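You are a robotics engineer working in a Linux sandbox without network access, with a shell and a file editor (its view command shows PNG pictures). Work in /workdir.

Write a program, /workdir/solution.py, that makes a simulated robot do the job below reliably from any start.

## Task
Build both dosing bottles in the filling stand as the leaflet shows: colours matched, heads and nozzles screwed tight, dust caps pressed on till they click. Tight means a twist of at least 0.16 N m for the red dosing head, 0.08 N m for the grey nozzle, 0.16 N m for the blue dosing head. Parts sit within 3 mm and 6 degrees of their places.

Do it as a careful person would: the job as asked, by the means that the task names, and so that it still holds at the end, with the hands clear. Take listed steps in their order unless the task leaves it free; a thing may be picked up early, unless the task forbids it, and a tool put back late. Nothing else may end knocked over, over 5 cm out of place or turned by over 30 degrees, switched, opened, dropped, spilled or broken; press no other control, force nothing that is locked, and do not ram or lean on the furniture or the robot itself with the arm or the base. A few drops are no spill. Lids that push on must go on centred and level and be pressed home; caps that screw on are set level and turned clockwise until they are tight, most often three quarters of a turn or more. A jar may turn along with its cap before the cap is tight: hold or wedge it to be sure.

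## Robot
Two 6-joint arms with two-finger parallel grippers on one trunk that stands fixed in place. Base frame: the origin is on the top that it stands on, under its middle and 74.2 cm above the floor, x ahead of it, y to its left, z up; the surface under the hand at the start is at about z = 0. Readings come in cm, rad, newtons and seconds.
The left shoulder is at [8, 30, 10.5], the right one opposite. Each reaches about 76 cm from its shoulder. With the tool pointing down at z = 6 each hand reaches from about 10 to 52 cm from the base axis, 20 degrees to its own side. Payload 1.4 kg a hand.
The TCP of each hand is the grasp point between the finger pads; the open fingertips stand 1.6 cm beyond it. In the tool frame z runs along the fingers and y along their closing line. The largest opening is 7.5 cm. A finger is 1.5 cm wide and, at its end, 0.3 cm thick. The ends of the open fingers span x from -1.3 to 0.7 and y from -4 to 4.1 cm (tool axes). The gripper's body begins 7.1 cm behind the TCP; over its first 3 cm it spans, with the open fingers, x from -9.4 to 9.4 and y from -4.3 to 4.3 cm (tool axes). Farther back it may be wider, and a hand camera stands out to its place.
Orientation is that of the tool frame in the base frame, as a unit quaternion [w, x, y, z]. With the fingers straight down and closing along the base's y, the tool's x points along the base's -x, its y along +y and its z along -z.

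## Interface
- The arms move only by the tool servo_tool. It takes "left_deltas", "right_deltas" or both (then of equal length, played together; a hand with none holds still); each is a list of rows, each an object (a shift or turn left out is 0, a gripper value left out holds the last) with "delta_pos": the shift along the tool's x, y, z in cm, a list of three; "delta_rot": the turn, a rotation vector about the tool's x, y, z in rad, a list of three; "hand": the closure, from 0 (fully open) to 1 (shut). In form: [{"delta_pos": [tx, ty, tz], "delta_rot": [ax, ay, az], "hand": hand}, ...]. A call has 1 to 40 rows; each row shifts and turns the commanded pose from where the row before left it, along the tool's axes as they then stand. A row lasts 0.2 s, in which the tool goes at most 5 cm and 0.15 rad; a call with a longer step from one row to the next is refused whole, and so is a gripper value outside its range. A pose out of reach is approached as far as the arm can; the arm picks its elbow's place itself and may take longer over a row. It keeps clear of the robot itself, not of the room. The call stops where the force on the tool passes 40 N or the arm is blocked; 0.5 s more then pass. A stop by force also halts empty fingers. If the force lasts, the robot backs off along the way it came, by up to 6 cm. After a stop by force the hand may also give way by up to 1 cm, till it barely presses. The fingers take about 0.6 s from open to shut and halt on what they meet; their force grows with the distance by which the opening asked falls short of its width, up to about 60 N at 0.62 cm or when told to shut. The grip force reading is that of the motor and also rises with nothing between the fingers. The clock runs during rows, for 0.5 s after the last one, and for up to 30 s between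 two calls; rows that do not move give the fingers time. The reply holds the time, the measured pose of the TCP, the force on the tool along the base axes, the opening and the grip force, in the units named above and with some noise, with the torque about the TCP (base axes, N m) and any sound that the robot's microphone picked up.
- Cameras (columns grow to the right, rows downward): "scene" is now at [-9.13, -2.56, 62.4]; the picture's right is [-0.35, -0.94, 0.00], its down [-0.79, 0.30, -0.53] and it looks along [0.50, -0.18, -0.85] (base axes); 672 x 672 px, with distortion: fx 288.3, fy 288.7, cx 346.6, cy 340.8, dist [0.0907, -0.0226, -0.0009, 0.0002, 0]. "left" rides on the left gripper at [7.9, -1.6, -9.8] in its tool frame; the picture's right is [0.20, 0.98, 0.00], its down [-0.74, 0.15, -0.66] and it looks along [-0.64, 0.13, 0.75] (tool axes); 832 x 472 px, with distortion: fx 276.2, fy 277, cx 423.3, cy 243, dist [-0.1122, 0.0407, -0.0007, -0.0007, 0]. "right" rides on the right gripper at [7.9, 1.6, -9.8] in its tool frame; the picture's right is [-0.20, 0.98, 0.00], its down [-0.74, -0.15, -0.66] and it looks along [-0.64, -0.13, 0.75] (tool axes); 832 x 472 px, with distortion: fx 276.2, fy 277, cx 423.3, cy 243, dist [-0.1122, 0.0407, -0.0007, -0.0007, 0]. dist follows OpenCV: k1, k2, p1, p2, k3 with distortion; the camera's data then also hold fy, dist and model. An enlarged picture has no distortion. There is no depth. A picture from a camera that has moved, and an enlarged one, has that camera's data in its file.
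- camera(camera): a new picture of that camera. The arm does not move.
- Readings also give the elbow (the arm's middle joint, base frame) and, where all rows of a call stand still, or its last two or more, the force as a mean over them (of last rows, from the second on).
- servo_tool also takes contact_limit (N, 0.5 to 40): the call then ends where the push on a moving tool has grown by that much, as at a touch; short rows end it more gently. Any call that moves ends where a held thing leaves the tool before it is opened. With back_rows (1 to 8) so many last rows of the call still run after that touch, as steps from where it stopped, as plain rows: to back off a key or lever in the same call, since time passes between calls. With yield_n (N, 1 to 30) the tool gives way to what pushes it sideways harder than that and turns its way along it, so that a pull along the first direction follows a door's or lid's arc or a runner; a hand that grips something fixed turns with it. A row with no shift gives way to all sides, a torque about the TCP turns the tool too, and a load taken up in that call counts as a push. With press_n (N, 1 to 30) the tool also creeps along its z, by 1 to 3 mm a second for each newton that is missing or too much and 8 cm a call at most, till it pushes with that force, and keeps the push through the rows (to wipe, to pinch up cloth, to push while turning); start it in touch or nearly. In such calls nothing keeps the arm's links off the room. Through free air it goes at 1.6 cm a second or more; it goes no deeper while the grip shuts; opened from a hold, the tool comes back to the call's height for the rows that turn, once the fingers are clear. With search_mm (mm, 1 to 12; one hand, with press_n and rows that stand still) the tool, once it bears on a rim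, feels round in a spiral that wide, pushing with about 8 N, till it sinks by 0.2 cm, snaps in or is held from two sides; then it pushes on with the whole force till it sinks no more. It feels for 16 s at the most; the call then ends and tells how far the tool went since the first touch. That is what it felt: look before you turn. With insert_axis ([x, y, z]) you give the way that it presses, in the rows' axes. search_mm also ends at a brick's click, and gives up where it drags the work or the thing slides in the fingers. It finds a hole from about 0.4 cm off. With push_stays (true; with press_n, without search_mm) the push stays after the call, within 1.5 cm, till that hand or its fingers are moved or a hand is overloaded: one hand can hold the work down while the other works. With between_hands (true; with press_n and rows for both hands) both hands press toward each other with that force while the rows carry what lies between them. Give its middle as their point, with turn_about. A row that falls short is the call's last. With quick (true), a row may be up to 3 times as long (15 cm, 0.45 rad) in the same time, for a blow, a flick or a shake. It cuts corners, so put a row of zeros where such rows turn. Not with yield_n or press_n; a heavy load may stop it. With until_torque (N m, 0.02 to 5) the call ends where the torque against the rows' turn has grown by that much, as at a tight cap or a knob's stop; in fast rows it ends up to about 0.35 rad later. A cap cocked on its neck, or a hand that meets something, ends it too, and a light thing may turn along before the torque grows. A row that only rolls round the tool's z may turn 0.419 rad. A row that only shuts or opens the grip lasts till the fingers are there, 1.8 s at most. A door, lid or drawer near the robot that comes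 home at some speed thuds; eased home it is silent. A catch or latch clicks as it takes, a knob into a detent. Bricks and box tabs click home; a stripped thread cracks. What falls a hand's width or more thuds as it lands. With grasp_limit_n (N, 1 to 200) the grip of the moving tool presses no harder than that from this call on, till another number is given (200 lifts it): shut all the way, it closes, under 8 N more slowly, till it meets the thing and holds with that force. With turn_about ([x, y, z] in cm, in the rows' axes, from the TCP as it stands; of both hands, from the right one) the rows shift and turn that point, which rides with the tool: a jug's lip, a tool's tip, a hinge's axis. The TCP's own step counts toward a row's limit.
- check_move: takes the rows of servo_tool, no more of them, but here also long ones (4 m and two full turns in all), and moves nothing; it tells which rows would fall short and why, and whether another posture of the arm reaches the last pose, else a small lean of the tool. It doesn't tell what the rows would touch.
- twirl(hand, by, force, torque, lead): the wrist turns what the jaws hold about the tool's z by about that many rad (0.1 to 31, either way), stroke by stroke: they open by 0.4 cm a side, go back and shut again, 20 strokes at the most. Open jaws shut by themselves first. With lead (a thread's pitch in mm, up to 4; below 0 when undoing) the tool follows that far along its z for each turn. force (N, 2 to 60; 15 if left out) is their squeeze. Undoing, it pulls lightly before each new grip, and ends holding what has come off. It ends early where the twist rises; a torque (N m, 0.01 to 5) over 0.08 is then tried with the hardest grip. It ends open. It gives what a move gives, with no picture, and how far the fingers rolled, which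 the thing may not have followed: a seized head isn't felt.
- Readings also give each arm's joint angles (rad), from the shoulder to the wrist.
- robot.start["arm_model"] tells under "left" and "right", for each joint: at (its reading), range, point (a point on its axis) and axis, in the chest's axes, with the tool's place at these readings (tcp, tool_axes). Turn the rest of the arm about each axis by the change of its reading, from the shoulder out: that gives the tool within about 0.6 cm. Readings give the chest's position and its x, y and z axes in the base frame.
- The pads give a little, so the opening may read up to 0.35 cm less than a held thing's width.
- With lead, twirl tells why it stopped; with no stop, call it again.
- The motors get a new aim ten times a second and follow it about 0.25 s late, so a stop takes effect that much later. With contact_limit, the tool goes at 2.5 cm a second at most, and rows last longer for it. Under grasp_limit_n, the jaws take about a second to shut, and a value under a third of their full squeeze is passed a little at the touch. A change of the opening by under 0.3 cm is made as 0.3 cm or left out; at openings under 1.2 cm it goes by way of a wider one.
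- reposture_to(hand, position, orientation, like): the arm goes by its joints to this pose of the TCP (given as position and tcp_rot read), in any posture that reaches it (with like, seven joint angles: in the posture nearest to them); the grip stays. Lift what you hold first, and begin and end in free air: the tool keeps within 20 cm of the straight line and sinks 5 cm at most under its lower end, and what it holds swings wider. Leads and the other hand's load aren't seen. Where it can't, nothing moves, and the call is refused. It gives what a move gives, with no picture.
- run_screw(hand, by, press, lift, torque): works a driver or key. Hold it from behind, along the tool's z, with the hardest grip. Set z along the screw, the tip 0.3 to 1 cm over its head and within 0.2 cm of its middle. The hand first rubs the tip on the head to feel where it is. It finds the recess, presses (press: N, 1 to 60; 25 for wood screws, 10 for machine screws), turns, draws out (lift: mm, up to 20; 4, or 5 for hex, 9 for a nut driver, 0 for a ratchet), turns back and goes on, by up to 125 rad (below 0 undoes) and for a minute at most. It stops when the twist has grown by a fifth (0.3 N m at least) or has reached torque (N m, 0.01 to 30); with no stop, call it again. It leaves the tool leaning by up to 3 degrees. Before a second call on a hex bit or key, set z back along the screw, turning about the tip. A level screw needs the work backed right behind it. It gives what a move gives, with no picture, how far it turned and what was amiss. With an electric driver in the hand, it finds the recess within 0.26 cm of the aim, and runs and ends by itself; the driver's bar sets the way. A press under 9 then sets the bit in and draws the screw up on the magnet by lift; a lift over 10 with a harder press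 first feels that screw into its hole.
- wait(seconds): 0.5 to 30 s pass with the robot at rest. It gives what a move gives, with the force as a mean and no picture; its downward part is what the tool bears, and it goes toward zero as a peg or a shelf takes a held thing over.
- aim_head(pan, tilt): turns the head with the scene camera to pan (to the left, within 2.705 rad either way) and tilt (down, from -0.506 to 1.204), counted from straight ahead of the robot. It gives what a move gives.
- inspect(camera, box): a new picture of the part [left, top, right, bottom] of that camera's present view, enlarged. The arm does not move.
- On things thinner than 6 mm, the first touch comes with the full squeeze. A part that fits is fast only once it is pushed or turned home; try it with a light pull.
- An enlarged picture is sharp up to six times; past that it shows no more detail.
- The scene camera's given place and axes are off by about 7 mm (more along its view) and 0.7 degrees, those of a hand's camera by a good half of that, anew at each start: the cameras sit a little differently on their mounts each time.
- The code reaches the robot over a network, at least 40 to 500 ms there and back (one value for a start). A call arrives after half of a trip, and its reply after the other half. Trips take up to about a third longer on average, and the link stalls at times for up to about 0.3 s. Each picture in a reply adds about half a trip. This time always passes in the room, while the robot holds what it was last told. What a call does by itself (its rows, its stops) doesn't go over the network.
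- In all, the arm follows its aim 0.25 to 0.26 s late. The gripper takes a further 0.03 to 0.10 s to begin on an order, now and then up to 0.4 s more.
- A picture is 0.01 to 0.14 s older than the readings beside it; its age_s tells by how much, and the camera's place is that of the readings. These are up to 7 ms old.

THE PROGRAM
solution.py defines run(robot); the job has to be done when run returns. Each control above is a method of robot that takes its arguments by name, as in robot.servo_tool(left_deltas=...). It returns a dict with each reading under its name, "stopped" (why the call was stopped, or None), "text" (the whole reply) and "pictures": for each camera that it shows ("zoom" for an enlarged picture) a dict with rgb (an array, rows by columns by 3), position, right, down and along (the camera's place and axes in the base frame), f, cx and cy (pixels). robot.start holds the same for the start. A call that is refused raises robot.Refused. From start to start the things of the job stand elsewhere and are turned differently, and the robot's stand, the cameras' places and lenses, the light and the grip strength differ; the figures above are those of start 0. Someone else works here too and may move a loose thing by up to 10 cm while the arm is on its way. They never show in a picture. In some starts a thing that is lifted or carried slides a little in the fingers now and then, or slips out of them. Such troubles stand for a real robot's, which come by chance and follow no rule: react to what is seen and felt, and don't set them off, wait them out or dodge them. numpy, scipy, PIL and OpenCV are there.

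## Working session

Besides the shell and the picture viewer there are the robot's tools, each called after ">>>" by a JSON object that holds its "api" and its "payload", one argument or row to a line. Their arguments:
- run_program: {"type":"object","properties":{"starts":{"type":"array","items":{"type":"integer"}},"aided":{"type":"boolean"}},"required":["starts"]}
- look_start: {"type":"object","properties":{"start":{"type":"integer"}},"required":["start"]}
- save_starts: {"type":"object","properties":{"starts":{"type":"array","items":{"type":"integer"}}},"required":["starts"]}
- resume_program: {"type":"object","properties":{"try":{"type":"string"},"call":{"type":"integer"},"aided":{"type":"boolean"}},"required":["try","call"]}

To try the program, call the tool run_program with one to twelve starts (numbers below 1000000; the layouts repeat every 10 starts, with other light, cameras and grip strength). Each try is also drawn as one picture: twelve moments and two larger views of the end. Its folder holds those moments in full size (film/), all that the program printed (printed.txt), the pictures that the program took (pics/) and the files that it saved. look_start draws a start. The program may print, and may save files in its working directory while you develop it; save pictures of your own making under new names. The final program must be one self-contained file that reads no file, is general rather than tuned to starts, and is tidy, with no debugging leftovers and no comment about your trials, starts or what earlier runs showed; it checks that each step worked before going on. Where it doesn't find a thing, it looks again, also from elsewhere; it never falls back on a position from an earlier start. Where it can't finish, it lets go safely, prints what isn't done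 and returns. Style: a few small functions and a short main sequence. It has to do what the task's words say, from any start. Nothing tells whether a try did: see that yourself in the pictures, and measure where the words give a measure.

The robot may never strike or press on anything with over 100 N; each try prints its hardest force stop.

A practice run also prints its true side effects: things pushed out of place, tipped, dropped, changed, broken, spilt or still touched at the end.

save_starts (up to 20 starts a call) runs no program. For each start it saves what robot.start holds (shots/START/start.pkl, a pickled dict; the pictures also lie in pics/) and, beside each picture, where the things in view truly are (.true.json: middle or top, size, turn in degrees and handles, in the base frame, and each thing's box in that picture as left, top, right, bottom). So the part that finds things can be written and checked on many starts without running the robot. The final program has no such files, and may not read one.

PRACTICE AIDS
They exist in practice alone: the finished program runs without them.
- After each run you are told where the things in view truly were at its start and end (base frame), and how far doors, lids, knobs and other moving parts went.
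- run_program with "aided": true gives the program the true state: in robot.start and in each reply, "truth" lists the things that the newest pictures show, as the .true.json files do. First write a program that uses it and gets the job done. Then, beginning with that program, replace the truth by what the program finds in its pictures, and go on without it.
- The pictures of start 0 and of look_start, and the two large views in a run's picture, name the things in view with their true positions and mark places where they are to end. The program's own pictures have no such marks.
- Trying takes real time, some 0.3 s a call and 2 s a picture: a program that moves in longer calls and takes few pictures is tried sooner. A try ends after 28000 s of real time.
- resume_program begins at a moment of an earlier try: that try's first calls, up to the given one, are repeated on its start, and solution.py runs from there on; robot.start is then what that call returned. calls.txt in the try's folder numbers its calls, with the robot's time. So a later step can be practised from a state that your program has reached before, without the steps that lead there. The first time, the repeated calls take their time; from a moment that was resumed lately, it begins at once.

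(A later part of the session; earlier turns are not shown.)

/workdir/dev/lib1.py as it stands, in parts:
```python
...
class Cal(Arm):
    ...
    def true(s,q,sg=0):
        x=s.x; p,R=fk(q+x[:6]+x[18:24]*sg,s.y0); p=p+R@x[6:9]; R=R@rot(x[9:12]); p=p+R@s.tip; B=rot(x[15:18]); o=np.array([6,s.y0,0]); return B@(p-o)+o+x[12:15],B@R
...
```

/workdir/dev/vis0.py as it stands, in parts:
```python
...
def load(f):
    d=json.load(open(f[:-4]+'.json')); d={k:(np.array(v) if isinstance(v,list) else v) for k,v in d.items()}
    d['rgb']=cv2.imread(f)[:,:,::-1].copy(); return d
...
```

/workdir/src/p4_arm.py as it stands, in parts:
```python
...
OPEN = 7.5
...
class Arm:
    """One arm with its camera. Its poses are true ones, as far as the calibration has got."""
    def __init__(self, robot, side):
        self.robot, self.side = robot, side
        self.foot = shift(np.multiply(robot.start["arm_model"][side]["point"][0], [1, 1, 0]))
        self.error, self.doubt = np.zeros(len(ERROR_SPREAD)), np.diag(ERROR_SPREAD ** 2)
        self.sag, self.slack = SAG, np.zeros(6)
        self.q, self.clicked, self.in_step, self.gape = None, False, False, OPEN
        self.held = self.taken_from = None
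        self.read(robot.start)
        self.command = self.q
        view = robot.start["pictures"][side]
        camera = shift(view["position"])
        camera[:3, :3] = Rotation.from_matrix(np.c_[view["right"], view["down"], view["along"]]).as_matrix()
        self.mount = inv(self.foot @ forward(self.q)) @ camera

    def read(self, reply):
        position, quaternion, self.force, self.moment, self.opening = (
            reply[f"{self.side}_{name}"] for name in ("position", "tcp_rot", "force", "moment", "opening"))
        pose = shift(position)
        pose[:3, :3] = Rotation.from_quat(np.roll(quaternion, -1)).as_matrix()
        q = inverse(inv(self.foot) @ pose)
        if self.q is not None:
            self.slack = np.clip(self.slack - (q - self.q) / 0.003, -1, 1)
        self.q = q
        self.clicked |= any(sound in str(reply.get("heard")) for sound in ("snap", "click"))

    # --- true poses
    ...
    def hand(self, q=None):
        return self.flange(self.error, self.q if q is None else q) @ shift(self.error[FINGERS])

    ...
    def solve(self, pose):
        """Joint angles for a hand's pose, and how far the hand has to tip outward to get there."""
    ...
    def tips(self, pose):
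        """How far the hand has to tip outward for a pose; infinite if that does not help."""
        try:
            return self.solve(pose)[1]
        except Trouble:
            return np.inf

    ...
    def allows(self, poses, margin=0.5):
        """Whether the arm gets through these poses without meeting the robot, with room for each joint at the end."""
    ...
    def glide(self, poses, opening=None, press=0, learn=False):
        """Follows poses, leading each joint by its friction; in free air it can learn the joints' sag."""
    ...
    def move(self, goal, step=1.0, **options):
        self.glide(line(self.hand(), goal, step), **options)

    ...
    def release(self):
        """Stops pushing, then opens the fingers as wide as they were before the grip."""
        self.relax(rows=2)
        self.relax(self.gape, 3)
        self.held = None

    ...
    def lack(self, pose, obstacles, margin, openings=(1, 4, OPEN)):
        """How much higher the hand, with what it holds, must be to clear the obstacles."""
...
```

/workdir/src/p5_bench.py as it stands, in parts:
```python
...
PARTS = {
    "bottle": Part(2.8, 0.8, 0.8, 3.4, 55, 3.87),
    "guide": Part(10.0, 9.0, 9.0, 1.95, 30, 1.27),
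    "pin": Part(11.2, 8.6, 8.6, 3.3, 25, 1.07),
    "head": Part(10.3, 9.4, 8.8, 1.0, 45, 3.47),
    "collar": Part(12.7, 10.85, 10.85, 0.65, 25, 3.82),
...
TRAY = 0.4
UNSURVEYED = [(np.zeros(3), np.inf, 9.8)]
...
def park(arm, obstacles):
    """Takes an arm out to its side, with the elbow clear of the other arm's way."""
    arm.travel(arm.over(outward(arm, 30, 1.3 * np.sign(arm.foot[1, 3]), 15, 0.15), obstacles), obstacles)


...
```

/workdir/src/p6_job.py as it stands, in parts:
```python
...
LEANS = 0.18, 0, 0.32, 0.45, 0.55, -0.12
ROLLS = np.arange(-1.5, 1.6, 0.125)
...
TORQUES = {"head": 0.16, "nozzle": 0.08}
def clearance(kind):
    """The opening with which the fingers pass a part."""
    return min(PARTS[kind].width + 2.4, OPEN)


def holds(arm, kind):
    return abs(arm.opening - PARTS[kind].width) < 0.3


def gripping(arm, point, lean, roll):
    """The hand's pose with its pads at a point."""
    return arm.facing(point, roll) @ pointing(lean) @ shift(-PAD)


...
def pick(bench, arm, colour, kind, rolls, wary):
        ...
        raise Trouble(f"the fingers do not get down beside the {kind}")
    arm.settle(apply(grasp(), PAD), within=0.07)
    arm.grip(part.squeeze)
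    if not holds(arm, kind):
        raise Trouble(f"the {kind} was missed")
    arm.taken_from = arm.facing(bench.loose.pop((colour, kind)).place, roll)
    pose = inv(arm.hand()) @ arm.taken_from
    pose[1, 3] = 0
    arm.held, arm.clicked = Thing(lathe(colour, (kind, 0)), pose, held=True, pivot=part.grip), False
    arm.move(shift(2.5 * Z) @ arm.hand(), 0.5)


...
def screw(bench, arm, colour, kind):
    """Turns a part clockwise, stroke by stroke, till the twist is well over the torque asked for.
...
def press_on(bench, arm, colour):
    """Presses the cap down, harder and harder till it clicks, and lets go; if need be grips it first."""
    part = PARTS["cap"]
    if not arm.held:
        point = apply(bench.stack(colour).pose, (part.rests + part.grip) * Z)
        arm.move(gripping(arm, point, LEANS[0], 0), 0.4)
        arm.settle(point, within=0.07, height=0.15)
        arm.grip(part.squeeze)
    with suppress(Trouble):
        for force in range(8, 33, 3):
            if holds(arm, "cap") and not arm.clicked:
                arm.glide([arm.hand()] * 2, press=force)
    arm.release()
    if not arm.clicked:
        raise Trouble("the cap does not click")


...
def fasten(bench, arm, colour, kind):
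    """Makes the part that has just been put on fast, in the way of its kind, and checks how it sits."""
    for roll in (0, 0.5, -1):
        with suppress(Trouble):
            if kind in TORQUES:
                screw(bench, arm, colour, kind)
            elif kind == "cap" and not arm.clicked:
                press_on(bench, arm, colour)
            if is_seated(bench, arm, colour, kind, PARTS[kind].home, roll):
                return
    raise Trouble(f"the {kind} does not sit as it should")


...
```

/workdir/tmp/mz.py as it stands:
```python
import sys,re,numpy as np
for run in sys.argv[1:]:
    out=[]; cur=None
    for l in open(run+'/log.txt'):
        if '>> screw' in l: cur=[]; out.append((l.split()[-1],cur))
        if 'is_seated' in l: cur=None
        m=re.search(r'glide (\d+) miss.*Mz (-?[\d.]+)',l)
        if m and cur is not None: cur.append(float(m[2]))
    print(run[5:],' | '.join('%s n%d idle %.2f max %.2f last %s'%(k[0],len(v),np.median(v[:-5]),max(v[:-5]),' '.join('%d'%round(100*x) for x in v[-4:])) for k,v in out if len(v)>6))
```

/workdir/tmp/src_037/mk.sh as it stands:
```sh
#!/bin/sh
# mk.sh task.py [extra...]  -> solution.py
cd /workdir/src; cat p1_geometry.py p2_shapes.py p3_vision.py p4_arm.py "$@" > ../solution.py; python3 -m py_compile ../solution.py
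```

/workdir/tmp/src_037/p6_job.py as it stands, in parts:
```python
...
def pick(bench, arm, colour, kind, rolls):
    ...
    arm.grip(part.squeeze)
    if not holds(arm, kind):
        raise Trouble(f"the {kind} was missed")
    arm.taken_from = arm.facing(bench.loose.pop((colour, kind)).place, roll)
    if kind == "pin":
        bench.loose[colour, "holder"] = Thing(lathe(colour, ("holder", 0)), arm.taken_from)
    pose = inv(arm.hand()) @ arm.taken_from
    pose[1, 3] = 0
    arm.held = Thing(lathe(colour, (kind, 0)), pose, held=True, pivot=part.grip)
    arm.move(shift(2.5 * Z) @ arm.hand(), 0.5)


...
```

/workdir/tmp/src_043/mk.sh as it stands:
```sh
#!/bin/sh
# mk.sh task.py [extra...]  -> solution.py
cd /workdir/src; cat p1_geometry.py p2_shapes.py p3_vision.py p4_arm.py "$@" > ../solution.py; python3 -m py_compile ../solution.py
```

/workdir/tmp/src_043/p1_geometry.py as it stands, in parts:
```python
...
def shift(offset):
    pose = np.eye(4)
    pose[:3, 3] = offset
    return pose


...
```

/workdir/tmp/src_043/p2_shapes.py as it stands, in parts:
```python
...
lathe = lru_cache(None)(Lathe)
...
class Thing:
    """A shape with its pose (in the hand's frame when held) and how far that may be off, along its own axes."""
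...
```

```bash
cd /workdir && awk '/INJECT slip red cap/{f=1} f' runs/045_start183/log.txt | cut -c1-260 | head -70; echo ------; awk '/INJECT no click/{f=1} f' runs/045_start182/log.txt | cut -c1-260 | head -40
```

```text
 910 1622.4 !! INJECT slip red cap
 912 1622.4 fit cap 0.98 [-0.01  0.    0.01] [0. 0.] | nozzle* 0.51 [-0.01  0.   -0.  ] [-0.1 -0.7] | stand 0.83 | nozzle* 0.67 [-0.05 -0.02 -0.  ] [-0.3 -0.2] | fingers 0.88 cam [-0.012 -0.035 -0.046  0.    -0.001 -0.002]
 912 1622.4 fit cap 0.98 [-0.01  0.    0.01] [0.  0.1] | nozzle* 0.51 [-0.01  0.   -0.  ] [-0.1 -0.7] | stand 0.83 | nozzle* 0.67 [-0.05 -0.02 -0.  ] [-0.3 -0.2] | fingers 0.88 cam [-0.012 -0.035 -0.046  0.    -0.001 -0.002]
 912 1622.4    look_at_stack held [ 0.204 -0.011  2.549  0.005  0.19  -0.006] foot-axis [ 0.15  0.12 13.03] | bottle d[0.04 0.07] z0.8 t0 y-51.0; guide d[0.04 0.07] z9.0 t0 y-32.0; pin d[0.04 0.07] z8.6 t0 y-42.0; collar d[0.04 0.07] z10.8 t0 y77.0; head d[0.0
 915 1627.5    settle miss [ 0.01 -0.   -0.02]
 917 1630.3 !! TROUBLE in look_at_stack the cap has slipped out
 917 1630.3 !! TROUBLE in insert the cap has slipped out
 920 1635.1    glide  miss [-0.12 -0.01 -0.16] tcp [ 23.86 -33.21  18.1 ] F [-0.9  1.1 -1.5] Mz 0.00 open 5.50
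 922 1635.1 fit cap 0.96 [-0.11  0.08 -0.01] [-0.5 -0.4] | nozzle* 0.72 [-0.   -0.01  0.  ] [-0.2 -0.7] | stand 0.96 | nozzle* 0.69 [-0.03 -0.01 -0.  ] [-0.2 -0.2] | fingers 0.87 cam [ 0.006 -0.012 -0.016 -0.002  0.    -0.001]
 922 1635.1    is_seated True | bottle d[0.04 0.08] z0.8 t0 y-51.0; guide d[0.04 0.08] z9.0 t0 y-32.0; pin d[0.04 0.08] z8.6 t0 y-42.0; collar d[0.04 0.08] z10.8 t0 y77.0; head d[0.04 0.08] z8.8 t0 y161.0; nozzle d[0.04 0.08] z13.0 t0 y-43.0; cap d[0.04 0.08] 
 922 1635.1 >> fasten red cap
 922 1635.1 >> press_on red
 923 1639.6    glide  miss [ 0.05 -0.02 -0.06] tcp [ 23.87 -33.36  14.31] F [ 0.5 -0.4  0.3] Mz -0.01 open 5.50
 924 1640.6    settle miss [ 0.05 -0.01 -0.06]
 925 1642.8    grip tcp [ 23.87 -33.34  14.31] F [-0.1 -0.2  0.5] Mz -0.02 open 3.11
 926 1644.4    glide 8 miss [-0.02  0.01 -0.02] tcp [ 23.85 -33.33  14.29] F [1.  0.2 4.7] Mz -0.02 open 3.11
 927 1646.0    glide 11 miss [ 0.01  0.02 -0.03] tcp [ 23.86 -33.31  14.27] F [0.5 0.4 8.5] Mz 0.02 open 3.11
   !! call 928 heard snap
 928 1647.6    glide 14 miss [ 0.07  0.01 -0.1 ] tcp [ 23.93 -33.3   14.16] F [-1.2 -0.3 12.4] Mz 0.02 open 3.11
 933 1655.4    glide  miss [ 0.    0.02 -0.16] tcp [ 23.92 -33.31  18.  ] F [-1.1  0.6 -1.2] Mz -0.01 open 5.50
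 935 1655.4 fit cap 0.95 [-0.11  0.06 -0.04] [-0.4 -0.3] | nozzle* 0.70 [-0.01 -0.01  0.01] [-0.1 -0.6] | stand 0.96 | nozzle* 0.71 [-0.03 -0.01 -0.  ] [-0.2 -0.3] | fingers 0.80 cam [-0.008 -0.025 -0.023 -0.001 -0.    -0.   ]
 935 1655.4    is_seated True | bottle d[0.04 0.08] z0.8 t0 y-51.0; guide d[0.04 0.08] z9.0 t0 y-32.0; pin d[0.04 0.08] z8.6 t0 y-42.0; collar d[0.04 0.08] z10.8 t0 y77.0; head d[0.04 0.08] z8.8 t0 y161.0; nozzle d[0.04 0.08] z13.0 t0 y-43.0; cap d[0.04 0.08] 
 935 1655.4 >> put_on blue cap
 935 1655.4 >> pick blue cap
 936 1655.4    choose_grip [0.18 0.  ]
 938 1664.5    glide  miss [-0.08  0.01  0.12] tcp [ 14.81 -67.75   8.07] F [-0.4 -0.7  0.8] Mz -0.01 open 5.50
 940 1664.5 fit cap 0.94 [ 0.05 -0.13 -0.02] [0.2 0. ] | fingers 1.00 cam [-0.001  0.034 -0.032 -0.     0.    -0.   ]
 940 1664.5    sight None [ 14.92 -67.75   0.38] tcp [ 14.81 -67.75   8.12] F [-0.4 -0.7  0.8] Mz -0.01 open 5.50 | cap d[0.03 0.  ] z0.4 t0 y77.0
 941 1667.2    glide  miss [ 0.02  0.04 -0.04] tcp [ 14.87 -67.45   7.08] F [-0.4 -2.4  0.6] Mz 0.01 open 5.50
 942 1669.8    glide  miss [-0.06  0.04  0.06] tcp [ 14.79 -67.45   3.51] F [ 0.  -0.1 -0.1] Mz -0.02 open 5.50
 944 1669.8 fit cap 0.96 [ 0.04 -0.03 -0.01] [0.1 0.1] | fingers 0.60 cam [-0.003  0.017 -0.016 -0.     0.     0.   ]
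 944 1669.8    sight None [ 14.96 -67.77   0.37] tcp [ 14.79 -67.46   3.5 ] F [ 0.  -0.1 -0.1] Mz -0.02 open 5.50 | cap d[-0.    0.03] z0.4 t0 y77.0
 945 1672.7    glide  miss [ 0.03 -0.    0.1 ] tcp [ 14.91 -67.52   3.04] F [-1.  -0.2  0.1] Mz 0.00 open 5.50
 946 1673.7    settle miss [0.02 0.01 0.13]
 947 1676.7    grip tcp [ 14.9  -67.51   3.07] F [-0.9  0.4 -0.3] Mz 0.00 open 3.09
 948 1679.1    glide  miss [-0.11  0.26 -0.36] tcp [ 14.78 -67.26   5.21] F [ 1.2 -0.2 -2. ] Mz 0.03 open 3.09 foot 2.51
 948 1679.1 >> insert blue cap
 951 1685.8    glide  miss [ 0.13  0.05 -0.06] tcp [ 18.53 -42.86  19.5 ] F [ 0.9 -0.5  0.6] Mz -0.02 open 3.09 foot 16.81
 954 1686.8 fit cap 0.92 [ 0.   -0.    0.02] [-0.   0.2] | nozzle* 0.61 [-0.05 -0.08  0.  ] [-0.6  0.1] | stand 0.98 | cap* 0.67 [-0.01 -0.06 -0.02] [-0.6  0.1] | fingers 0.88 cam [-0.004 -0.037 -0.018  0.002 -0.    -0.001]
 954 1686.8 fit cap 0.92 [ 0.   -0.    0.02] [-0.   0.2] | nozzle* 0.61 [-0.05 -0.08  0.  ] [-0.6  0.1] | stand 0.98 | cap* 0.67 [-0.01 -0.06 -0.02] [-0.6  0.1] | fingers 0.88 cam [-0.004 -0.037 -0.018  0.002 -0.    -0.001]
 954 1686.8    look_at_stack held [ 0.229 -0.003  2.682 -0.001  0.186 -0.001] foot-axis [ 0.15 -0.03 16.77] | bottle d[ 0.1  -0.05] z0.8 t0 y-48.0; guide d[0.09 0.05] z9.0 t0 y-34.0; pin d[0.09 0.05] z8.6 t0 y-44.0; collar d[ 0.09 -0.05] z10.8 t0 y-177.0; head
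 955 1691.8    glide  miss [ 0.02 -0.04  0.01] tcp [ 18.47 -42.95  15.79] F [ 2.  -0.7  1.3] Mz -0.05 open 3.09 foot 13.11
 957 1691.8 fit cap 0.95 [-0.01  0.    0.01] [0. 0.] | nozzle* 0.55 [-0.01 -0.07  0.01] [-0.6 -0.3] | stand 0.60 | cap* 0.72 [-0.05 -0.05 -0.01] [-0.5  0.2] | fingers 0.88 cam [-0.012  0.009 -0.013  0.    -0.    -0.   ]
 957 1691.8 fit cap 0.95 [-0.01  0.    0.01] [0. 0.] | nozzle* 0.55 [-0.01 -0.07  0.01] [-0.6 -0.3] | stand 0.60 | cap* 0.72 [-0.05 -0.05 -0.01] [-0.5  0.2] | fingers 0.88 cam [-0.012  0.009 -0.013  0.    -0.    -0.   ]
 957 1691.8    look_at_stack held [ 0.238  0.002  2.671 -0.001  0.186 -0.001] foot-axis [ 0.13 -0.12 13.16] | bottle d[ 0.11 -0.01] z0.8 t0 y-48.0; guide d[0.1  0.09] z9.0 t0 y-34.0; pin d[0.1  0.09] z8.6 t0 y-44.0; collar d[ 0.11 -0.01] z10.8 t0 y-177.0; head
 960 1696.9    settle miss [-0.01 -0.03  0.11]
 961 1698.2    dip foot [ 18.75 -43.13  12.12] tcp [ 18.69 -43.08  14.8 ] F [-0.4  0.5  0.6] Mz 0.05 open 3.09
 962 1700.0    glide  miss [ 0.   -0.03  0.21] tcp [ 18.48 -42.91  14.43] F [-0.2  0.   3.6] Mz -0.01 open 3.09 foot 11.76
 962 1700.0 >> fasten blue cap
 962 1700.0 !! INJECT no click
   !! call 964 heard snap
 967 1707.8    glide  miss [-0.01  0.07 -0.3 ] tcp [ 18.47 -42.84  18.05] F [ 0.   1.  -1.5] Mz 0.03 open 5.48
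 969 1707.8 fit cap 0.92 [-0.03  0.05  0.09] [-0.3  0.2] | nozzle* 0.76 [-0.06 -0.04  0.01] [-0.4 -0. ] | stand 0.93 | cap* 0.73 [-0.04 -0.01  0.  ] [-0.3  0.2] | fingers 0.89 cam [-0.026  0.03   0.015 -0.002 -0.    -0.   ]
 969 1707.8    is_seated True | bottle d[0.05 0.03] z0.8 t0 y-48.0; guide d[0.05 0.13] z9.0 t0 y-34.0; pin d[0.05 0.13] z8.6 t0 y-44.0; collar d[0.05 0.03] z10.8 t0 y-177.0; head d[0.05 0.03] z8.8 t0 y136.0; nozzle d[0.05 0.03] z13.0 t0 y-19.0; cap d[0.04 0.13
 969 1707.8 >> free_hand
 972 1713.3    glide  miss [-0.06  0.06 -0.22] tcp [ 18.39 -42.82  18.81] F [-1.   1.7 -0.9] Mz 0.03 open 5.48
 972 1713.3 >> park
 974 1718.1    glide  miss [-0.05  0.1  -0.18] tcp [ 12.45 -59.57  14.9 ] F [-0.2  3.  -1.8] Mz -0.02 open 5.48
 974 1718.1 cpu 73
------
 977 1882.9 !! INJECT no click
 979 1885.8 >> press_on blue
 980 1887.3    glide  miss [ 0.17 -0.04 -0.06] tcp [ 24.51 -44.13  14.31] F [-1.3  0.6 -0.8] Mz 0.00 open 5.54
 986 1895.2    settle miss [ 0.01  0.04 -0.08]
 987 1898.5    grip tcp [ 24.33 -44.04  14.28] F [-0.9 -1.4  0.5] Mz 0.02 open 3.04
 988 1900.3    glide 8 miss [-0.01 -0.01 -0.04] tcp [ 24.33 -44.05  14.24] F [-1.6  0.3  6.3] Mz -0.03 open 3.04
 989 1902.0    glide 11 miss [ 0.   -0.02 -0.03] tcp [ 24.33 -44.07  14.21] F [-0.7 -1.4  8.8] Mz -0.01 open 3.04
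   !! call 990 heard snap
 990 1903.7    glide 14 miss [ 0.01 -0.02 -0.09] tcp [ 24.34 -44.09  14.12] F [-0.1  0.8 11.2] Mz -0.02 open 3.04
 995 1912.4    glide  miss [ 0.12 -0.05 -0.2 ] tcp [ 24.46 -44.18  18.13] F [-0.1  1.1 -1.6] Mz 0.05 open 5.54
 997 1912.4 fit cap 0.92 [ 0.14 -0.02  0.02] [0.2 0.4] | nozzle* 0.70 [ 0.01 -0.01  0.02] [-0.1  0.5] | stand 0.65 | cap* 0.00 [-0. -0. -0.] [-0. -0.] | fingers 0.72 cam [-0.019  0.042 -0.051 -0.    -0.001  0.   ]
 997 1912.4    is_seated True | bottle d[ 0.04 -0.15] z0.8 t0 y-23.0; guide d[ 0.04 -0.15] z9.0 t0 y-21.0; pin d[ 0.04 -0.15] z8.6 t0 y-27.0; collar d[ 0.04 -0.15] z10.8 t0 y-154.0; head d[ 0.04 -0.15] z8.8 t0 y146.0; nozzle d[ 0.04 -0.15] z13.0 t0 y18.0; cap 
 997 1912.4 >> free_hand
1000 1918.9    glide  miss [ 0.07 -0.05 -0.17] tcp [ 24.48 -44.29  18.86] F [-0.7  0.3 -0.2] Mz -0.03 open 5.54
1000 1918.9 >> park
1002 1924.3    glide  miss [-0.05  0.04 -0.23] tcp [ 13.62 -57.92  14.81] F [ 0.5 -0.2  0.5] Mz -0.02 open 5.54
1002 1924.3 cpu 71
```

```bash
cd /workdir && grep -n "is_seated" runs/045_start183/log.txt | tail -3 | sed 's/.*nozzle d/nozzle d/'; grep -n "is_seated" runs/045_start182/log.txt | tail -3 | sed 's/.*nozzle d/nozzle d/'; sed -n '955,972p' runs/045_start183/calls.txt | cut -c1-300; ls runs/045_start183 | head -20; grep -h "heard" runs/04[0-4]*/log.txt | awk '{print $5,$6,$7,$8}' | sort | uniq -c
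```

```text
nozzle d[0.04 0.08] z13.0 t0 y-43.0; cap d[0.04 0.08] z11.9 t0 y21.0
nozzle d[0.04 0.08] z13.0 t0 y-43.0; cap d[0.04 0.08] z11.7 t0 y21.0
nozzle d[0.05 0.03] z13.0 t0 y-19.0; cap d[0.04 0.13] z11.9 t0 y110.0
nozzle d[-0.04  0.05] z13.0 t0 y-49.0; cap d[0.06 0.05] z11.9 t0 y28.0
nozzle d[0.06 0.05] z13.0 t0 y-49.0; cap d[0.06 0.05] z11.7 t0 y29.0
nozzle d[ 0.04 -0.15] z13.0 t0 y18.0; cap d[ 0.04 -0.15] z11.7 t0 y128.0
955 1691.8 s servo_tool
956 1692.1 s camera
957 1692.6 s inspect
958 1694.7 s servo_tool
959 1695.9 s servo_tool
960 1696.9 s servo_tool
961 1698.2 s servo_tool
962 1700.0 s servo_tool
963 1701.2 s servo_tool
964 1702.6 s servo_tool
965 1703.8 s servo_tool
966 1705.2 s servo_tool
967 1707.8 s servo_tool
968 1708.1 s camera
969 1708.6 s inspect
970 1710.3 s servo_tool
971 1711.7 s servo_tool
972 1713.3 s servo_tool
calls.txt
film
film.png
log.pkl
log.txt
pics
printed.txt
solution.py
     34 snap   
```

```bash
cd /workdir && for f in runs/043*/log.txt; do grep -B3 -A1 "heard snap" $f | grep "glide\|heard" | cut -c1-140 | awk '{printf "%s | ", $0} END {print ""}' | sed 's/miss \[[^]]*\]//g; s/tcp \[[^]]*\]//g; s/Mz [-0-9.]* open [0-9.]*//g; s/  */ /g'; done
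```

```text
 979 1445.5 glide 8 F [-0.1 0.4 6.8] foot 11.64 | 980 1446.9 glide 11 F [0. 0.1 8.6] foot 11.60 | 981 1448.4 glide 14 F [-0.4 1. 12.1] foot 11.57 | !! call 982 heard snap | 982 1449.8 glide 17 F [ 0.9 0.8 16.1] foot 11.46 | 1016 1501.0 glide 8 F [ 0.4 -0.2 5.2] foot 11.62 | 1017 1502.5 glide 11 F [-0.3 0.3 8.1] foot 11.60 | 1018 1503.9 glide 14 F [ 1.2 0.3 11.2] foot 11.55 | !! call 1019 heard snap | 1019 1505.4 glide 17 F [ 0.3 1. 15.1] foot 11.46 | 
1070 2175.1 glide 8 F [ 0.3 -1.9 4.9] foot 11.74 | 1071 2176.9 glide 11 F [-0.9 -0.9 8.5] foot 11.72 | 1072 2178.7 glide 14 F [-0.5 0.6 11.3] foot 11.69 | !! call 1073 heard snap | 1073 2180.6 glide 17 F [-0.8 -0.6 13.9] foot 11.58 | 1144 2275.4 glide 8 F [-1.1 1.3 6.1] foot 11.73 | 1145 2277.2 glide 11 F [-0.5 -0.2 7.2] foot 11.69 | 1146 2279.1 glide 14 F [-0.3 -0.3 10.5] foot 11.65 | !! call 1147 heard snap | 1147 2280.9 glide 17 F [-0.5 1. 14.5] foot 11.53 | 
 918 1679.7 glide 8 F [-0.1 0.3 6.7] foot 11.76 | 919 1681.3 glide 11 F [ 0. -0.5 8.9] foot 11.74 | 920 1683.0 glide 14 F [-0.8 -1.2 10.1] foot 11.72 | !! call 921 heard snap | 921 1684.8 glide 17 F [-0.3 -1.5 14.1] foot 11.58 | 957 1740.1 glide 8 F [0.9 0.6 5.6] foot 11.77 | 958 1741.8 glide 11 F [-1.1 0.2 9.1] foot 11.74 | 959 1743.5 glide 14 F [ 0.8 -0.3 10.4] foot 11.73 | !! call 960 heard snap | 960 1745.1 glide 17 F [-0.2 -1. 14.8] foot 11.61 | 
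 922 1533.6 glide 8 F [0. 0.2 5.4] foot 11.75 | 923 1535.0 glide 11 F [ 0.4 -0.1 7.8] foot 11.74 | !! call 924 heard snap | 924 1536.5 glide 14 F [-0.1 -1.5 13. ] foot 11.64 | 961 1585.2 glide 8 F [-0.8 0.5 6.3] foot 11.73 | 962 1586.7 glide 11 F [-0.2 0. 9. ] foot 11.71 | !! call 963 heard snap | 963 1588.1 glide 14 F [ 1.2 -1. 12.9] foot 11.63 | 
 891 1632.7 glide 8 F [-1.2 -0.3 7. ] foot 11.67 | 892 1634.4 glide 11 F [-1.2 -0.1 10. ] foot 11.63 | 893 1636.0 glide 14 F [ 0.3 -0.4 11.1] foot 11.54 | !! call 894 heard snap | 894 1637.6 glide 17 F [ 1. -1.2 14.9] foot 11.45 | 936 1701.2 glide 8 F [0.4 0.6 7.1] foot 11.67 | 937 1702.8 glide 11 F [ 0.1 -0.2 9.3] foot 11.63 | !! call 938 heard snap | 938 1704.4 glide 14 F [ 2.3 -0.7 12.6] foot 11.53 | 
 887 1742.0 glide 8 F [-0.7 -1.3 6.3] foot 11.66 | 888 1743.7 glide 11 F [0.8 0.1 9.9] foot 11.62 | !! call 889 heard snap | 889 1745.3 glide 14 F [ 1.1 0.5 12.5] foot 11.51 | 925 1806.5 glide 8 F [-0.1 0.4 5.9] foot 11.68 | 926 1808.2 glide 11 F [ 1.1 -0.4 9.2] foot 11.67 | !! call 927 heard snap | 927 1809.9 glide 14 F [ 1.9 0.2 12.9] foot 11.57 | 
 887 1516.8 glide 8 F [1.1 0.2 6.3] foot 11.77 | 888 1518.3 glide 11 F [0.8 0.6 8.5] foot 11.75 | !! call 889 heard snap | 889 1519.8 glide 14 F [ 0.3 0.7 10.1] foot 11.66 | 922 1568.2 glide 8 F [ 0.2 -0.5 6.2] foot 11.74 | 923 1569.8 glide 11 F [0.8 0.4 9.5] foot 11.72 | !! call 924 heard snap | 924 1571.3 glide 14 F [-0.5 0.2 14.2] foot 11.62 | 
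 907 1508.9 glide 8 F [0.1 0.2 7.1] foot 11.70 | 908 1510.4 glide 11 F [ 0.5 -1.2 9.2] foot 11.68 | 909 1511.8 glide 14 F [-0.4 -0.1 11.1] foot 11.65 | !! call 910 heard snap | 910 1513.3 glide 17 F [ 0.1 -0.1 14.7] foot 11.58 | 947 1562.4 glide 8 F [-0.4 -0.2 4.7] foot 11.73 | 948 1563.8 glide 11 F [ 0.9 -0.2 8.4] foot 11.71 | 949 1565.3 glide 14 F [ 0. -0.1 10.7] foot 11.69 | !! call 950 heard snap | 950 1566.7 glide 17 F [ 0.4 0.6 13.9] foot 11.58 | 
 880 1555.8 glide 8 F [-0.1 -1. 5.7] foot 11.75 | 881 1557.4 glide 11 F [-0.1 -0.7 10. ] foot 11.74 | 882 1559.0 glide 14 F [ 0.5 0.3 10.4] foot 11.72 | !! call 883 heard snap | 883 1560.5 glide 17 F [ 0. -0.6 15.4] foot 11.58 | 920 1614.5 glide 8 F [0.5 0.5 4.7] foot 11.80 | 921 1616.1 glide 11 F [0.2 0.2 7.8] foot 11.79 | !! call 922 heard snap | 922 1617.6 glide 14 F [-0.5 0.5 11.8] foot 11.68 | 
 877 1398.3 glide 8 F [ 0.1 -0.5 4.6] foot 11.66 | 878 1399.7 glide 11 F [0.1 0.8 9.1] foot 11.63 | 879 1401.1 glide 14 F [ 0.9 0.5 10.7] foot 11.57 | !! call 880 heard snap | 880 1402.5 glide 17 F [ 1.5 -0.1 14.8] foot 11.48 | 920 1453.8 glide 8 F [-0.3 -0.7 6.5] foot 11.72 | 921 1455.3 glide 11 F [ 0.9 -0.2 8.3] foot 11.67 | !! call 922 heard snap | 922 1456.7 glide 14 F [ 1.2 -0.9 12.5] foot 11.58 | 
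 995 1589.7 glide 8 F [0.7 0. 4. ] foot 11.68 | 996 1591.2 glide 11 F [ 0.5 -0.8 8. ] foot 11.63 | !! call 997 heard snap | 997 1592.7 glide 14 F [-0.1 0.1 11.9] foot 11.52 | 1037 1650.9 glide 8 F [0.9 0.4 4.6] foot 11.70 | 1038 1652.4 glide 11 F [0.5 0. 9.1] foot 11.66 | 1039 1653.8 glide 14 F [ 0.1 0.3 11.1] foot 11.61 | !! call 1040 heard snap | 1040 1655.3 glide 17 F [ 0.1 -1.4 16.9] foot 11.50 | 
1041 1647.6 glide 8 F [-0.4 -1.2 4.2] foot 11.75 | 1042 1649.0 glide 11 F [-0.3 -0.3 8.7] foot 11.73 | 1043 1650.4 glide 14 F [-0.3 0.1 10.3] foot 11.69 | !! call 1044 heard snap | 1044 1651.8 glide 17 F [ 1.1 0. 15.7] foot 11.63 | 1115 1714.3 glide 8 F [ 1. -0.4 6.2] foot 11.73 | 1116 1715.7 glide 11 F [ 0.4 -0.1 7.5] foot 11.69 | !! call 1117 heard snap | 1117 1717.1 glide 14 F [ 0.8 1.7 13.7] foot 11.60 | 
```

```bash
cd /workdir && python3 - <<'E'
p='src/p6_job.py'; s=open(p).read()
s=s.replace('''    """Presses the cap down, harder and harder till it clicks, and lets go; if need be grips it first."""
    part = PARTS["cap"]
''','''    """Presses the cap down firmly, harder still if it has not clicked, and lets go; if need be grips it first."""
    part, clicked = PARTS["cap"], False
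''')
s=s.replace('''            if holds(arm, "cap") and not arm.clicked:
                arm.glide([arm.hand()] * 2, press=force)
    arm.release()
    if not arm.clicked:
''','''            if holds(arm, "cap") and (force <= 20 or not clicked):
                arm.glide([arm.hand()] * 2, press=force)
                clicked |= "snap" in arm.heard or "click" in arm.heard
    arm.release()
    if not clicked:
''')
s=s.replace('''    arm.held, arm.clicked = Thing(lathe(colour, (kind, 0)), pose, held=True, pivot=part.grip), False
''','''    arm.held = Thing(lathe(colour, (kind, 0)), pose, held=True, pivot=part.grip)
''')
s=s.replace('''    for roll in (0, 0.5, -1):
        with suppress(Trouble):
            if kind in TORQUES:
                screw(bench, arm, colour, kind)
            elif kind == "cap" and not arm.clicked:
                press_on(bench, arm, colour)
''','''    to_press = kind == "cap"
    for roll in (0, 0.5, -1):
        with suppress(Trouble):
            if kind in TORQUES:
                screw(bench, arm, colour, kind)
            if to_press:
                press_on(bench, arm, colour)
                to_press = False
''')
open(p,'w').write(s)
p='src/p4_arm.py'; s=open(p).read()
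s=s.replace('''        self.q, self.clicked, self.in_step, self.gape = None, False, False, OPEN
''','''        self.q, self.in_step, self.gape = None, False, OPEN
''')
s=s.replace('''        self.q = q
        self.clicked |= any(sound in str(reply.get("heard")) for sound in ("snap", "click"))
''','''        self.q, self.heard = q, str(reply.get("heard"))
''')
open(p,'w').write(s)
E
grep -n "clicked\|heard" src/p*.py; python3 tmp/mz.py runs/043* 2>&1 | tail -60 | cut -c1-220
```

```text
src/p4_arm.py:50:        self.q, self.heard = q, str(reply.get("heard"))
src/p6_job.py:184:    """Presses the cap down firmly, harder still if it has not clicked, and lets go; if need be grips it first."""
src/p6_job.py:185:    part, clicked = PARTS["cap"], False
src/p6_job.py:193:            if holds(arm, "cap") and (force <= 20 or not clicked):
src/p6_job.py:195:                clicked |= "snap" in arm.heard or "click" in arm.heard
src/p6_job.py:197:    if not clicked:
043_start170 h n19 idle 0.06 max 0.08 last 4 14 32 28 | h n23 idle 0.07 max 0.19 last 32 25 26 40 | n n28 idle 0.04 max 0.08 last 8 18 35 29 | n n30 idle 0.04 max 0.08 last 30 19 18 27
043_start171 h n24 idle 0.05 max 0.20 last 27 20 31 33 | h n21 idle 0.07 max 0.08 last 23 23 41 39 | n n28 idle 0.03 max 0.06 last 12 15 25 26 | n n28 idle 0.04 max 0.07 last 13 17 23 25
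043_start172 h n22 idle 0.06 max 0.19 last 28 28 32 35 | h n22 idle 0.06 max 0.13 last 27 24 43 34 | n n21 idle 0.04 max 0.08 last 7 16 23 24 | n n28 idle 0.03 max 0.08 last 14 22 17 27
043_start173 h n20 idle 0.06 max 0.08 last 21 26 28 30 | h n21 idle 0.04 max 0.08 last 26 26 33 36 | n n21 idle 0.03 max 0.07 last 1 16 19 24 | n n21 idle 0.04 max 0.08 last 1 14 21 26
043_start174 h n20 idle 0.06 max 0.10 last 16 23 33 37 | h n20 idle 0.07 max 0.10 last 21 26 38 35 | n n22 idle 0.05 max 0.09 last 13 26 17 30 | n n28 idle 0.03 max 0.09 last 10 12 27 26
043_start175 h n20 idle 0.05 max 0.10 last 19 23 33 30 | h n20 idle 0.06 max 0.09 last 20 34 24 39 | n n27 idle 0.04 max 0.08 last 2 15 23 29 | n n27 idle 0.04 max 0.07 last 7 14 24 35
043_start176 h n24 idle 0.05 max 0.33 last 22 19 21 31 | h n24 idle 0.05 max 0.23 last 27 17 28 32 | n n28 idle 0.04 max 0.08 last 12 16 20 22 | n n22 idle 0.05 max 0.08 last 14 15 23 25
043_start177 h n21 idle 0.04 max 0.09 last 23 26 36 35 | h n21 idle 0.06 max 0.08 last 19 26 33 29 | n n21 idle 0.04 max 0.07 last 4 12 20 26 | n n29 idle 0.04 max 0.09 last 8 25 17 28
043_start178 h n21 idle 0.06 max 0.08 last 23 23 34 35 | h n21 idle 0.06 max 0.10 last 11 27 40 39 | n n22 idle 0.04 max 0.09 last 11 18 25 28 | n n28 idle 0.04 max 0.07 last 13 22 18 26
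043_start179 h n20 idle 0.06 max 0.08 last 18 23 30 36 | h n20 idle 0.06 max 0.10 last 24 15 33 36 | n n27 idle 0.04 max 0.07 last 4 18 28 35 | n n27 idle 0.04 max 0.07 last 3 9 21 26
043_start180 h n23 idle 0.07 max 0.23 last 39 23 25 32 | h n23 idle 0.05 max 0.22 last 34 17 26 32 | n n28 idle 0.04 max 0.08 last 9 14 27 21 | n n31 idle 0.04 max 0.14 last 27 19 19 33
043_start181 h n21 idle 0.04 max 0.07 last 25 28 22 47 | h n20 idle 0.05 max 0.11 last 23 23 37 39 | n n28 idle 0.03 max 0.09 last 11 18 24 20 | n n28 idle 0.05 max 0.07 last 9 13 20 21
```

```bash
cd /workdir && python3 - <<'E'
import json,glob,pickle,numpy as np
for s in range(10):
    T={}
    for f in glob.glob(f'shots/{s}/**/*.true.json',recursive=True):
        d=json.load(open(f))
        d=d if isinstance(d,list) else d.get('things',d)
        for t in d:
            c=t.get('centre') or t.get('middle') or t.get('top')
            T[(t['name'],round(c[0]),round(c[1]))]=t
    st=pickle.load(open(f'shots/{s}/start.pkl','rb'))
    print(s,'foot',np.round(st['arm_model']['right']['point'][0],1), '; '.join(f"{k[0].split()[-1][:6]}({k[1]},{k[2]})"+(f"y{t.get('yaw')}" if k[0].split()[-1] in('stand','tray') else '') for k,t in sorted(T.items(), key=lambda kv:-kv[0][2])))
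E
grep -h "choose_grip" runs/043*/log.txt | awk '{print $4,$5,$6}' | sort | uniq -c | sort -rn | head -30
```

```text
0 foot [  6.  -30.   -4.1] towel(32,38); bottle(17,17); collar(11,17); pin(17,11); cap(11,11); guide(10,5); head(17,-1); nozzle(10,-1); stand(23,-18)y-76.0; head(23,-37); nozzle(17,-38); guide(17,-44); pin(24,-49); cap(17,-50); bottle(24,-55); collar(17,-56)
1 foot [  6.  -30.   -4.1] bottle(24,38); collar(17,38); pin(24,32); cap(18,32); tray(21,29)y-87.0; guide(18,26); head(25,20); nozzle(18,20); stand(17,2)y-111.0; head(22,-16); nozzle(16,-16); guide(16,-22); tray(19,-25)y-90.0; pin(22,-28); cap(16,-28); bottle(22,-34)
2 foot [  6.  -30.   -4.1] towel(32,18); bottle(22,-3); collar(15,-3); pin(22,-8); cap(16,-9); guide(16,-15); head(23,-20); nozzle(17,-21); stand(24,-40)y-78.0; head(20,-58); nozzle(13,-58); guide(13,-64); pin(19,-70); cap(13,-70); bottle(19,-76); collar(12,-76)
3 foot [  6.  -30.   -4.1] bottle(21,-3); collar(14,-3); pin(22,-9); cap(15,-9); guide(16,-15); head(23,-21); nozzle(16,-21); leafle(45,-29); stand(22,-38)y-122.0; nozzle(16,-56); head(23,-57); guide(15,-62); cap(14,-68); pin(20,-69); collar(13,-74); bottle(19,-75)
4 foot [  6.  -30.   -4.1] towel(32,18); bottle(21,-2); collar(14,-2); pin(21,-8); cap(14,-8); guide(14,-14); head(21,-20); nozzle(15,-20); stand(20,-36)y-101.0; nozzle(14,-56); head(20,-57); guide(13,-62); cap(12,-68); pin(19,-69); collar(12,-74); bottle(18,-75)
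5 foot [  6.  -30.   -4.1] towel(32,28); bottle(17,8); collar(11,8); pin(18,2); cap(11,2); guide(11,-4); head(18,-10); nozzle(12,-10); stand(24,-30)y-94.0; nozzle(17,-47); head(24,-48); guide(17,-53); cap(16,-59); pin(23,-60); collar(15,-65); bottle(22,-66)
6 foot [  6.  -30.   -4.1] towel(32,28); collar(17,7); bottle(24,6); cap(16,1); pin(23,0); guide(16,-5); nozzle(15,-11); head(21,-12); stand(23,-29)y-91.0; head(20,-46); nozzle(14,-46); guide(14,-52); pin(21,-58); cap(14,-58); bottle(21,-64); collar(14,-64)
7 foot [  6.  -30.   -4.1] bottle(23,-2); collar(16,-2); pin(24,-8); cap(17,-8); guide(17,-14); head(24,-20); nozzle(17,-20); leafle(50,-34); stand(22,-39)y-88.0; head(24,-56); nozzle(17,-56); guide(17,-62); pin(24,-68); cap(18,-68); bottle(24,-74); collar(18,-74)
8 foot [  6.  -30.   -4.1] bottle(20,-1); collar(13,-2); pin(21,-7); cap(14,-8); guide(15,-14); head(22,-19); nozzle(15,-20); leafle(47,-32); stand(20,-38)y-85.0; head(16,-54); nozzle(10,-54); guide(10,-60); pin(17,-66); cap(10,-66); bottle(17,-72); collar(10,-72)
9 foot [  6.  -30.   -4.1] bottle(21,-2); collar(14,-2); pin(21,-8); cap(15,-8); guide(15,-14); head(22,-20); nozzle(15,-20); leafle(46,-32); stand(24,-36)y-115.0; nozzle(16,-56); head(22,-57); guide(15,-62); cap(13,-68); pin(20,-69); collar(12,-74); bottle(19,-75)
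    123 [0.18 0. ]
     14 [ 0.18 -0.125]
      7 [ 0.18 -0.5
      6 [ 0.18 -0.25]
      4 [0.18 0.25] 
      3 [0.18 0.5 ]
      3 [0.18 0.375] 
      3 [ 0.18 -0.375]
      2 [ 0. -0.625]
      2 [ 0. -0.5]
      1 [0.55 0.625] 
      1 [0.45 0.625] 
      1 [0.32 1.125] 
      1 [0.18 0.125] 
      1 [ 0.18 -0.875]
      1 [ 0.18 -0.75]
```

```bash
cd /workdir && cat > src/map.py <<'E'

def run(robot):
    arms = [Arm(robot, side) for side in ("right", "left")]
    for arm in arms:
        arm.move(shift(2 * Z) @ arm.hand()); park(arm, UNSURVEYED)
    arm = arms[0]
    rolls = sorted(np.arange(-1.5, 1.6, 0.25), key=abs)
    def best(kind, place):
        point = np.array([*place, TRAY + PARTS[kind].grip]); n = 0
        for lean, roll in product(LEANS + (0.7, 0.85), rolls):
            grasp = gripping(arm, point, lean, roll)
            if arm.tips(grasp) == 0:
                n += 1
                if arm.allows([shift(8 * Z) @ grasp, grasp], 0.3): return '%.2f/%5.2f' % (lean, roll)
        return ' none(%3d) ' % n
    for kind in ('collar', 'bottle'):
        print(kind)
        for y in (13, 17, 20):
            print('y', y, ' | '.join('x%d %s' % (x, best(kind, (x, y))) for x in ((8, 10, 12, 14) if kind == 'collar' else (12, 15))))
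    for kind in ('collar', 'cap'):
        print(kind, 'near the foot')
        for a in (-1.2, 0, 1.2):
            print('a', a, ' | '.join('r%d %s' % (r, best(kind, (6 + r * np.cos(a), -30 + r * np.sin(a)))) for r in (7, 8, 9, 10, 11)))
    arm = arms[1]
    print('left at the pocket')
    for reach in (42, 45, 48, 51):
        p = np.array([22, 30 - np.sqrt(reach ** 2 - 16 ** 2), 0]); out = []
        for kind in ('head', 'nozzle'):
            for span, lean in product((1.5, 1.0, 0.6), (0, 0.1, 0.2)):
                poses = [gripping(arm, p + (PARTS[kind].rests + PARTS[kind].grip + 0.3) * Z, lean, r) for r in np.linspace(span, -span, 5)]
                if max(map(arm.tips, poses)) == 0 and arm.allows(poses): out.append((kind, span, lean)); break
            else: out.append((kind, None))
        out.append([round(float(arm.tips(gripping(arm, p + h * Z, 0.18, 0))), 2) for h in (8, 14, 19, 22)])
        print(reach, p.round(), out)
E
sh src/mk.sh p5_bench.py p6_job.py map.py
```

```text
(no output)
```

>>> {"api": "run_program", "payload": {
  "starts": [0],
  "aided": true
}}

```text
start 0: the program ran to its end; ended at 519 s after 1632 calls; force stops 0; side effects: none; picture: runs/046_start0/film.png
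truly, at the start (base frame, cm): filling stand middle [23.2, -17.7, 1.4], turned -76.0 degrees; iron oxide bottle middle [17.3, 16.9, 5.0], turned -91.0 degrees; pin guide middle [10.5, 4.9, 1.5], turned -91.0 degrees; dosing pin middle [17.4, 10.9, 3.0], turned -91.0 degrees; hanger collar middle [10.7, 16.9, 0.8], turned -91.0 degrees; cobalt oxide bottle middle [23.9, -55.3, 5.0], turned -88.0 degrees; pin guide middle [16.9, -43.6, 1.5], turned -88.0 degrees; dosing pin middle [23.9, -49.4, 3.0], turned -88.0 degrees; hanger collar middle [17.3, -55.6, 0.8], turned -88.0 degrees; red dosing head middle [17.1, -1.1, 3.1], turned 89.0 degrees; grey nozzle middle [10.5, -1.1, 1.7], turned 89.0 degrees; red dust cap middle [10.6, 10.9, 2.5], turned 89.0 degrees; blue dosing head middle [23.3, -37.4, 3.1], turned 92.0 degrees; grey nozzle middle [16.7, -37.6, 1.7], turned 92.0 degrees; blue dust cap middle [17.1, -49.6, 2.5], turned 92.0 degrees; towel middle [32.5, 38.2, 1.7], its own corners [[28.6, 30.9, 0.1], [24.9, 40.5, 0.1], [29.6, 52.8, 0.1], [45.9, 35.1, 0.1]], 34% lying open
truly, at the end (base frame, cm): filling stand middle [23.2, -17.7, 1.4], turned -76.0 degrees; iron oxide bottle middle [17.3, 16.9, 5.0], turned -91.0 degrees; pin guide middle [10.5, 4.9, 1.5], turned -91.0 degrees; dosing pin middle [17.4, 10.9, 3.0], turned -91.0 degrees; hanger collar middle [10.7, 16.9, 0.8], turned -91.0 degrees; cobalt oxide bottle middle [23.9, -55.3, 5.0], turned -88.0 degrees; pin guide middle [16.9, -43.6, 1.5], turned -88.0 degrees; dosing pin middle [23.9, -49.4, 3.0], turned -88.0 degrees; hanger collar middle [17.3, -55.6, 0.8], turned -88.0 degrees; red dosing head middle [17.1, -1.1, 3.1], turned 89.0 degrees; grey nozzle middle [10.5, -1.1, 1.7],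 turned 89.0 degrees; red dust cap middle [10.6, 10.9, 2.5], turned 89.0 degrees; blue dosing head middle [23.3, -37.4, 3.1], turned 92.0 degrees; grey nozzle middle [16.7, -37.6, 1.7], turned 92.0 degrees; blue dust cap middle [17.1, -49.6, 2.5], turned 92.0 degrees; beige head tray middle [20.4, -46.5, 1.0], turned -88.0 degrees
collar
y 13 x8 0.18/ 0.00 | x10 0.18/ 0.00 | x12 0.18/ 0.00 | x14 0.18/ 0.00
y 17 x8 0.32/ 0.25 | x10 0.18/ 0.50 | x12 0.18/ 0.50 | x14 0.18/-0.50
y 20 x8  none( 76)  | x10 0.45/ 1.00 | x12 0.45/ 1.00 | x14 0.18/-1.25
bottle
y 13 x12 0.18/ 0.00 | x15 0.18/ 0.00
y 17 x12 0.18/ 0.25 | x15 0.18/ 0.00
y 20 x12 0.32/ 0.75 | x15 0.32/ 0.00
collar near the foot
a -1.2 r7  none( 72)  | r8  none( 76)  | r9  none( 82)  | r10  none( 84)  | r11  none( 93) 
a 0 r7  none( 72)  | r8  none( 76)  | r9  none( 82)  | r10 0.00/-0.75 | r11 0.00/-0.50
a 1.2 r7  none( 72)  | r8  none( 76)  | r9  none( 82)  | r10 0.00/-0.75 | r11 0.00/-0.50
cap near the foot
a -1.2 r7  none( 72)  | r8  none( 76)  | r9  none( 82)  | r10  none( 84)  | r11  none( 93) 
a 0 r7  none( 72)  | r8  none( 76)  | r9 -0.12/-0.50 | r10 0.00/-0.50 | r11 0.00/-0.50
a 1.2 r7  none( 72)  | r8  none( 76)  | r9  none( 82)  | r10 0.00/-0.50 | r11 0.00/-0.50
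left at the pocket
42 [22. -9.  0.] [('head', 1.5, 0.1), ('nozzle', 0.6, 0.2), [0.0, 0.0, 0.14, 0.22]]
45 [ 22. -12.   0.] [('head', 1.0, 0.2), ('nozzle', None), [0.0, 0.06, 0.2, 0.28]]
48 [ 22. -15.   0.] [('head', None), ('nozzle', None), [0.01, 0.15, 0.28, 0.38]]
51 [ 22. -18.   0.] [('head', None), ('nozzle', None), [0.14, 0.26, 0.39, 0.46]]
```

```bash
cd /workdir && cat > src/map.py <<'E'

def run(robot):
    arms = [Arm(robot, side) for side in ("right", "left")]
    for arm in arms:
        arm.move(shift(2 * Z) @ arm.hand()); park(arm, UNSURVEYED)
    arm = arms[0]
    rolls = sorted(ROLLS, key=abs)
    for x, y in ((10.7, 16.9), (10, 18.3), (12, 18.3), (14, 18.3)):
        point = np.array([x, y, TRAY + PARTS['collar'].grip])
        others = [(np.array([x, y - 6, 0.4]), 1.6, 4.6), (np.array([x + 6.7, y - 6, 0.4]), 0.9, 1.9)]
        print('collar', x, y, ' (T tips, N neighbour at margin .3, n at margin .05, A check_move, o fine)')
        for lean in (0, 0.18, 0.32, 0.45, 0.55, 0.7):
            row = ''
            for roll in ROLLS:
                grasp = gripping(arm, point, lean, roll)
                if arm.tips(grasp) != 0: row += 'T'
                elif arm.lack(grasp, others, 0.05, [clearance('collar')]) > 0: row += 'N'
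                elif not arm.allows([shift(8 * Z) @ grasp, grasp], 0.05): row += 'A'
                elif arm.lack(grasp, others, 0.3, [clearance('collar')]) > 0: row += 'n'
                else: row += 'o'
            print('%.2f' % lean, row)
        grasp = gripping(arm, point, 0.18, 0.25)
        rows = arm.rows([arm.solve(shift(8 * Z) @ grasp)[0], arm.solve(grasp)[0]], 30, 1)
        print(robot.check_move(right_deltas=rows)['text'][:500])
E
sh src/mk.sh p5_bench.py p6_job.py map.py
```

```text
(no output)
```

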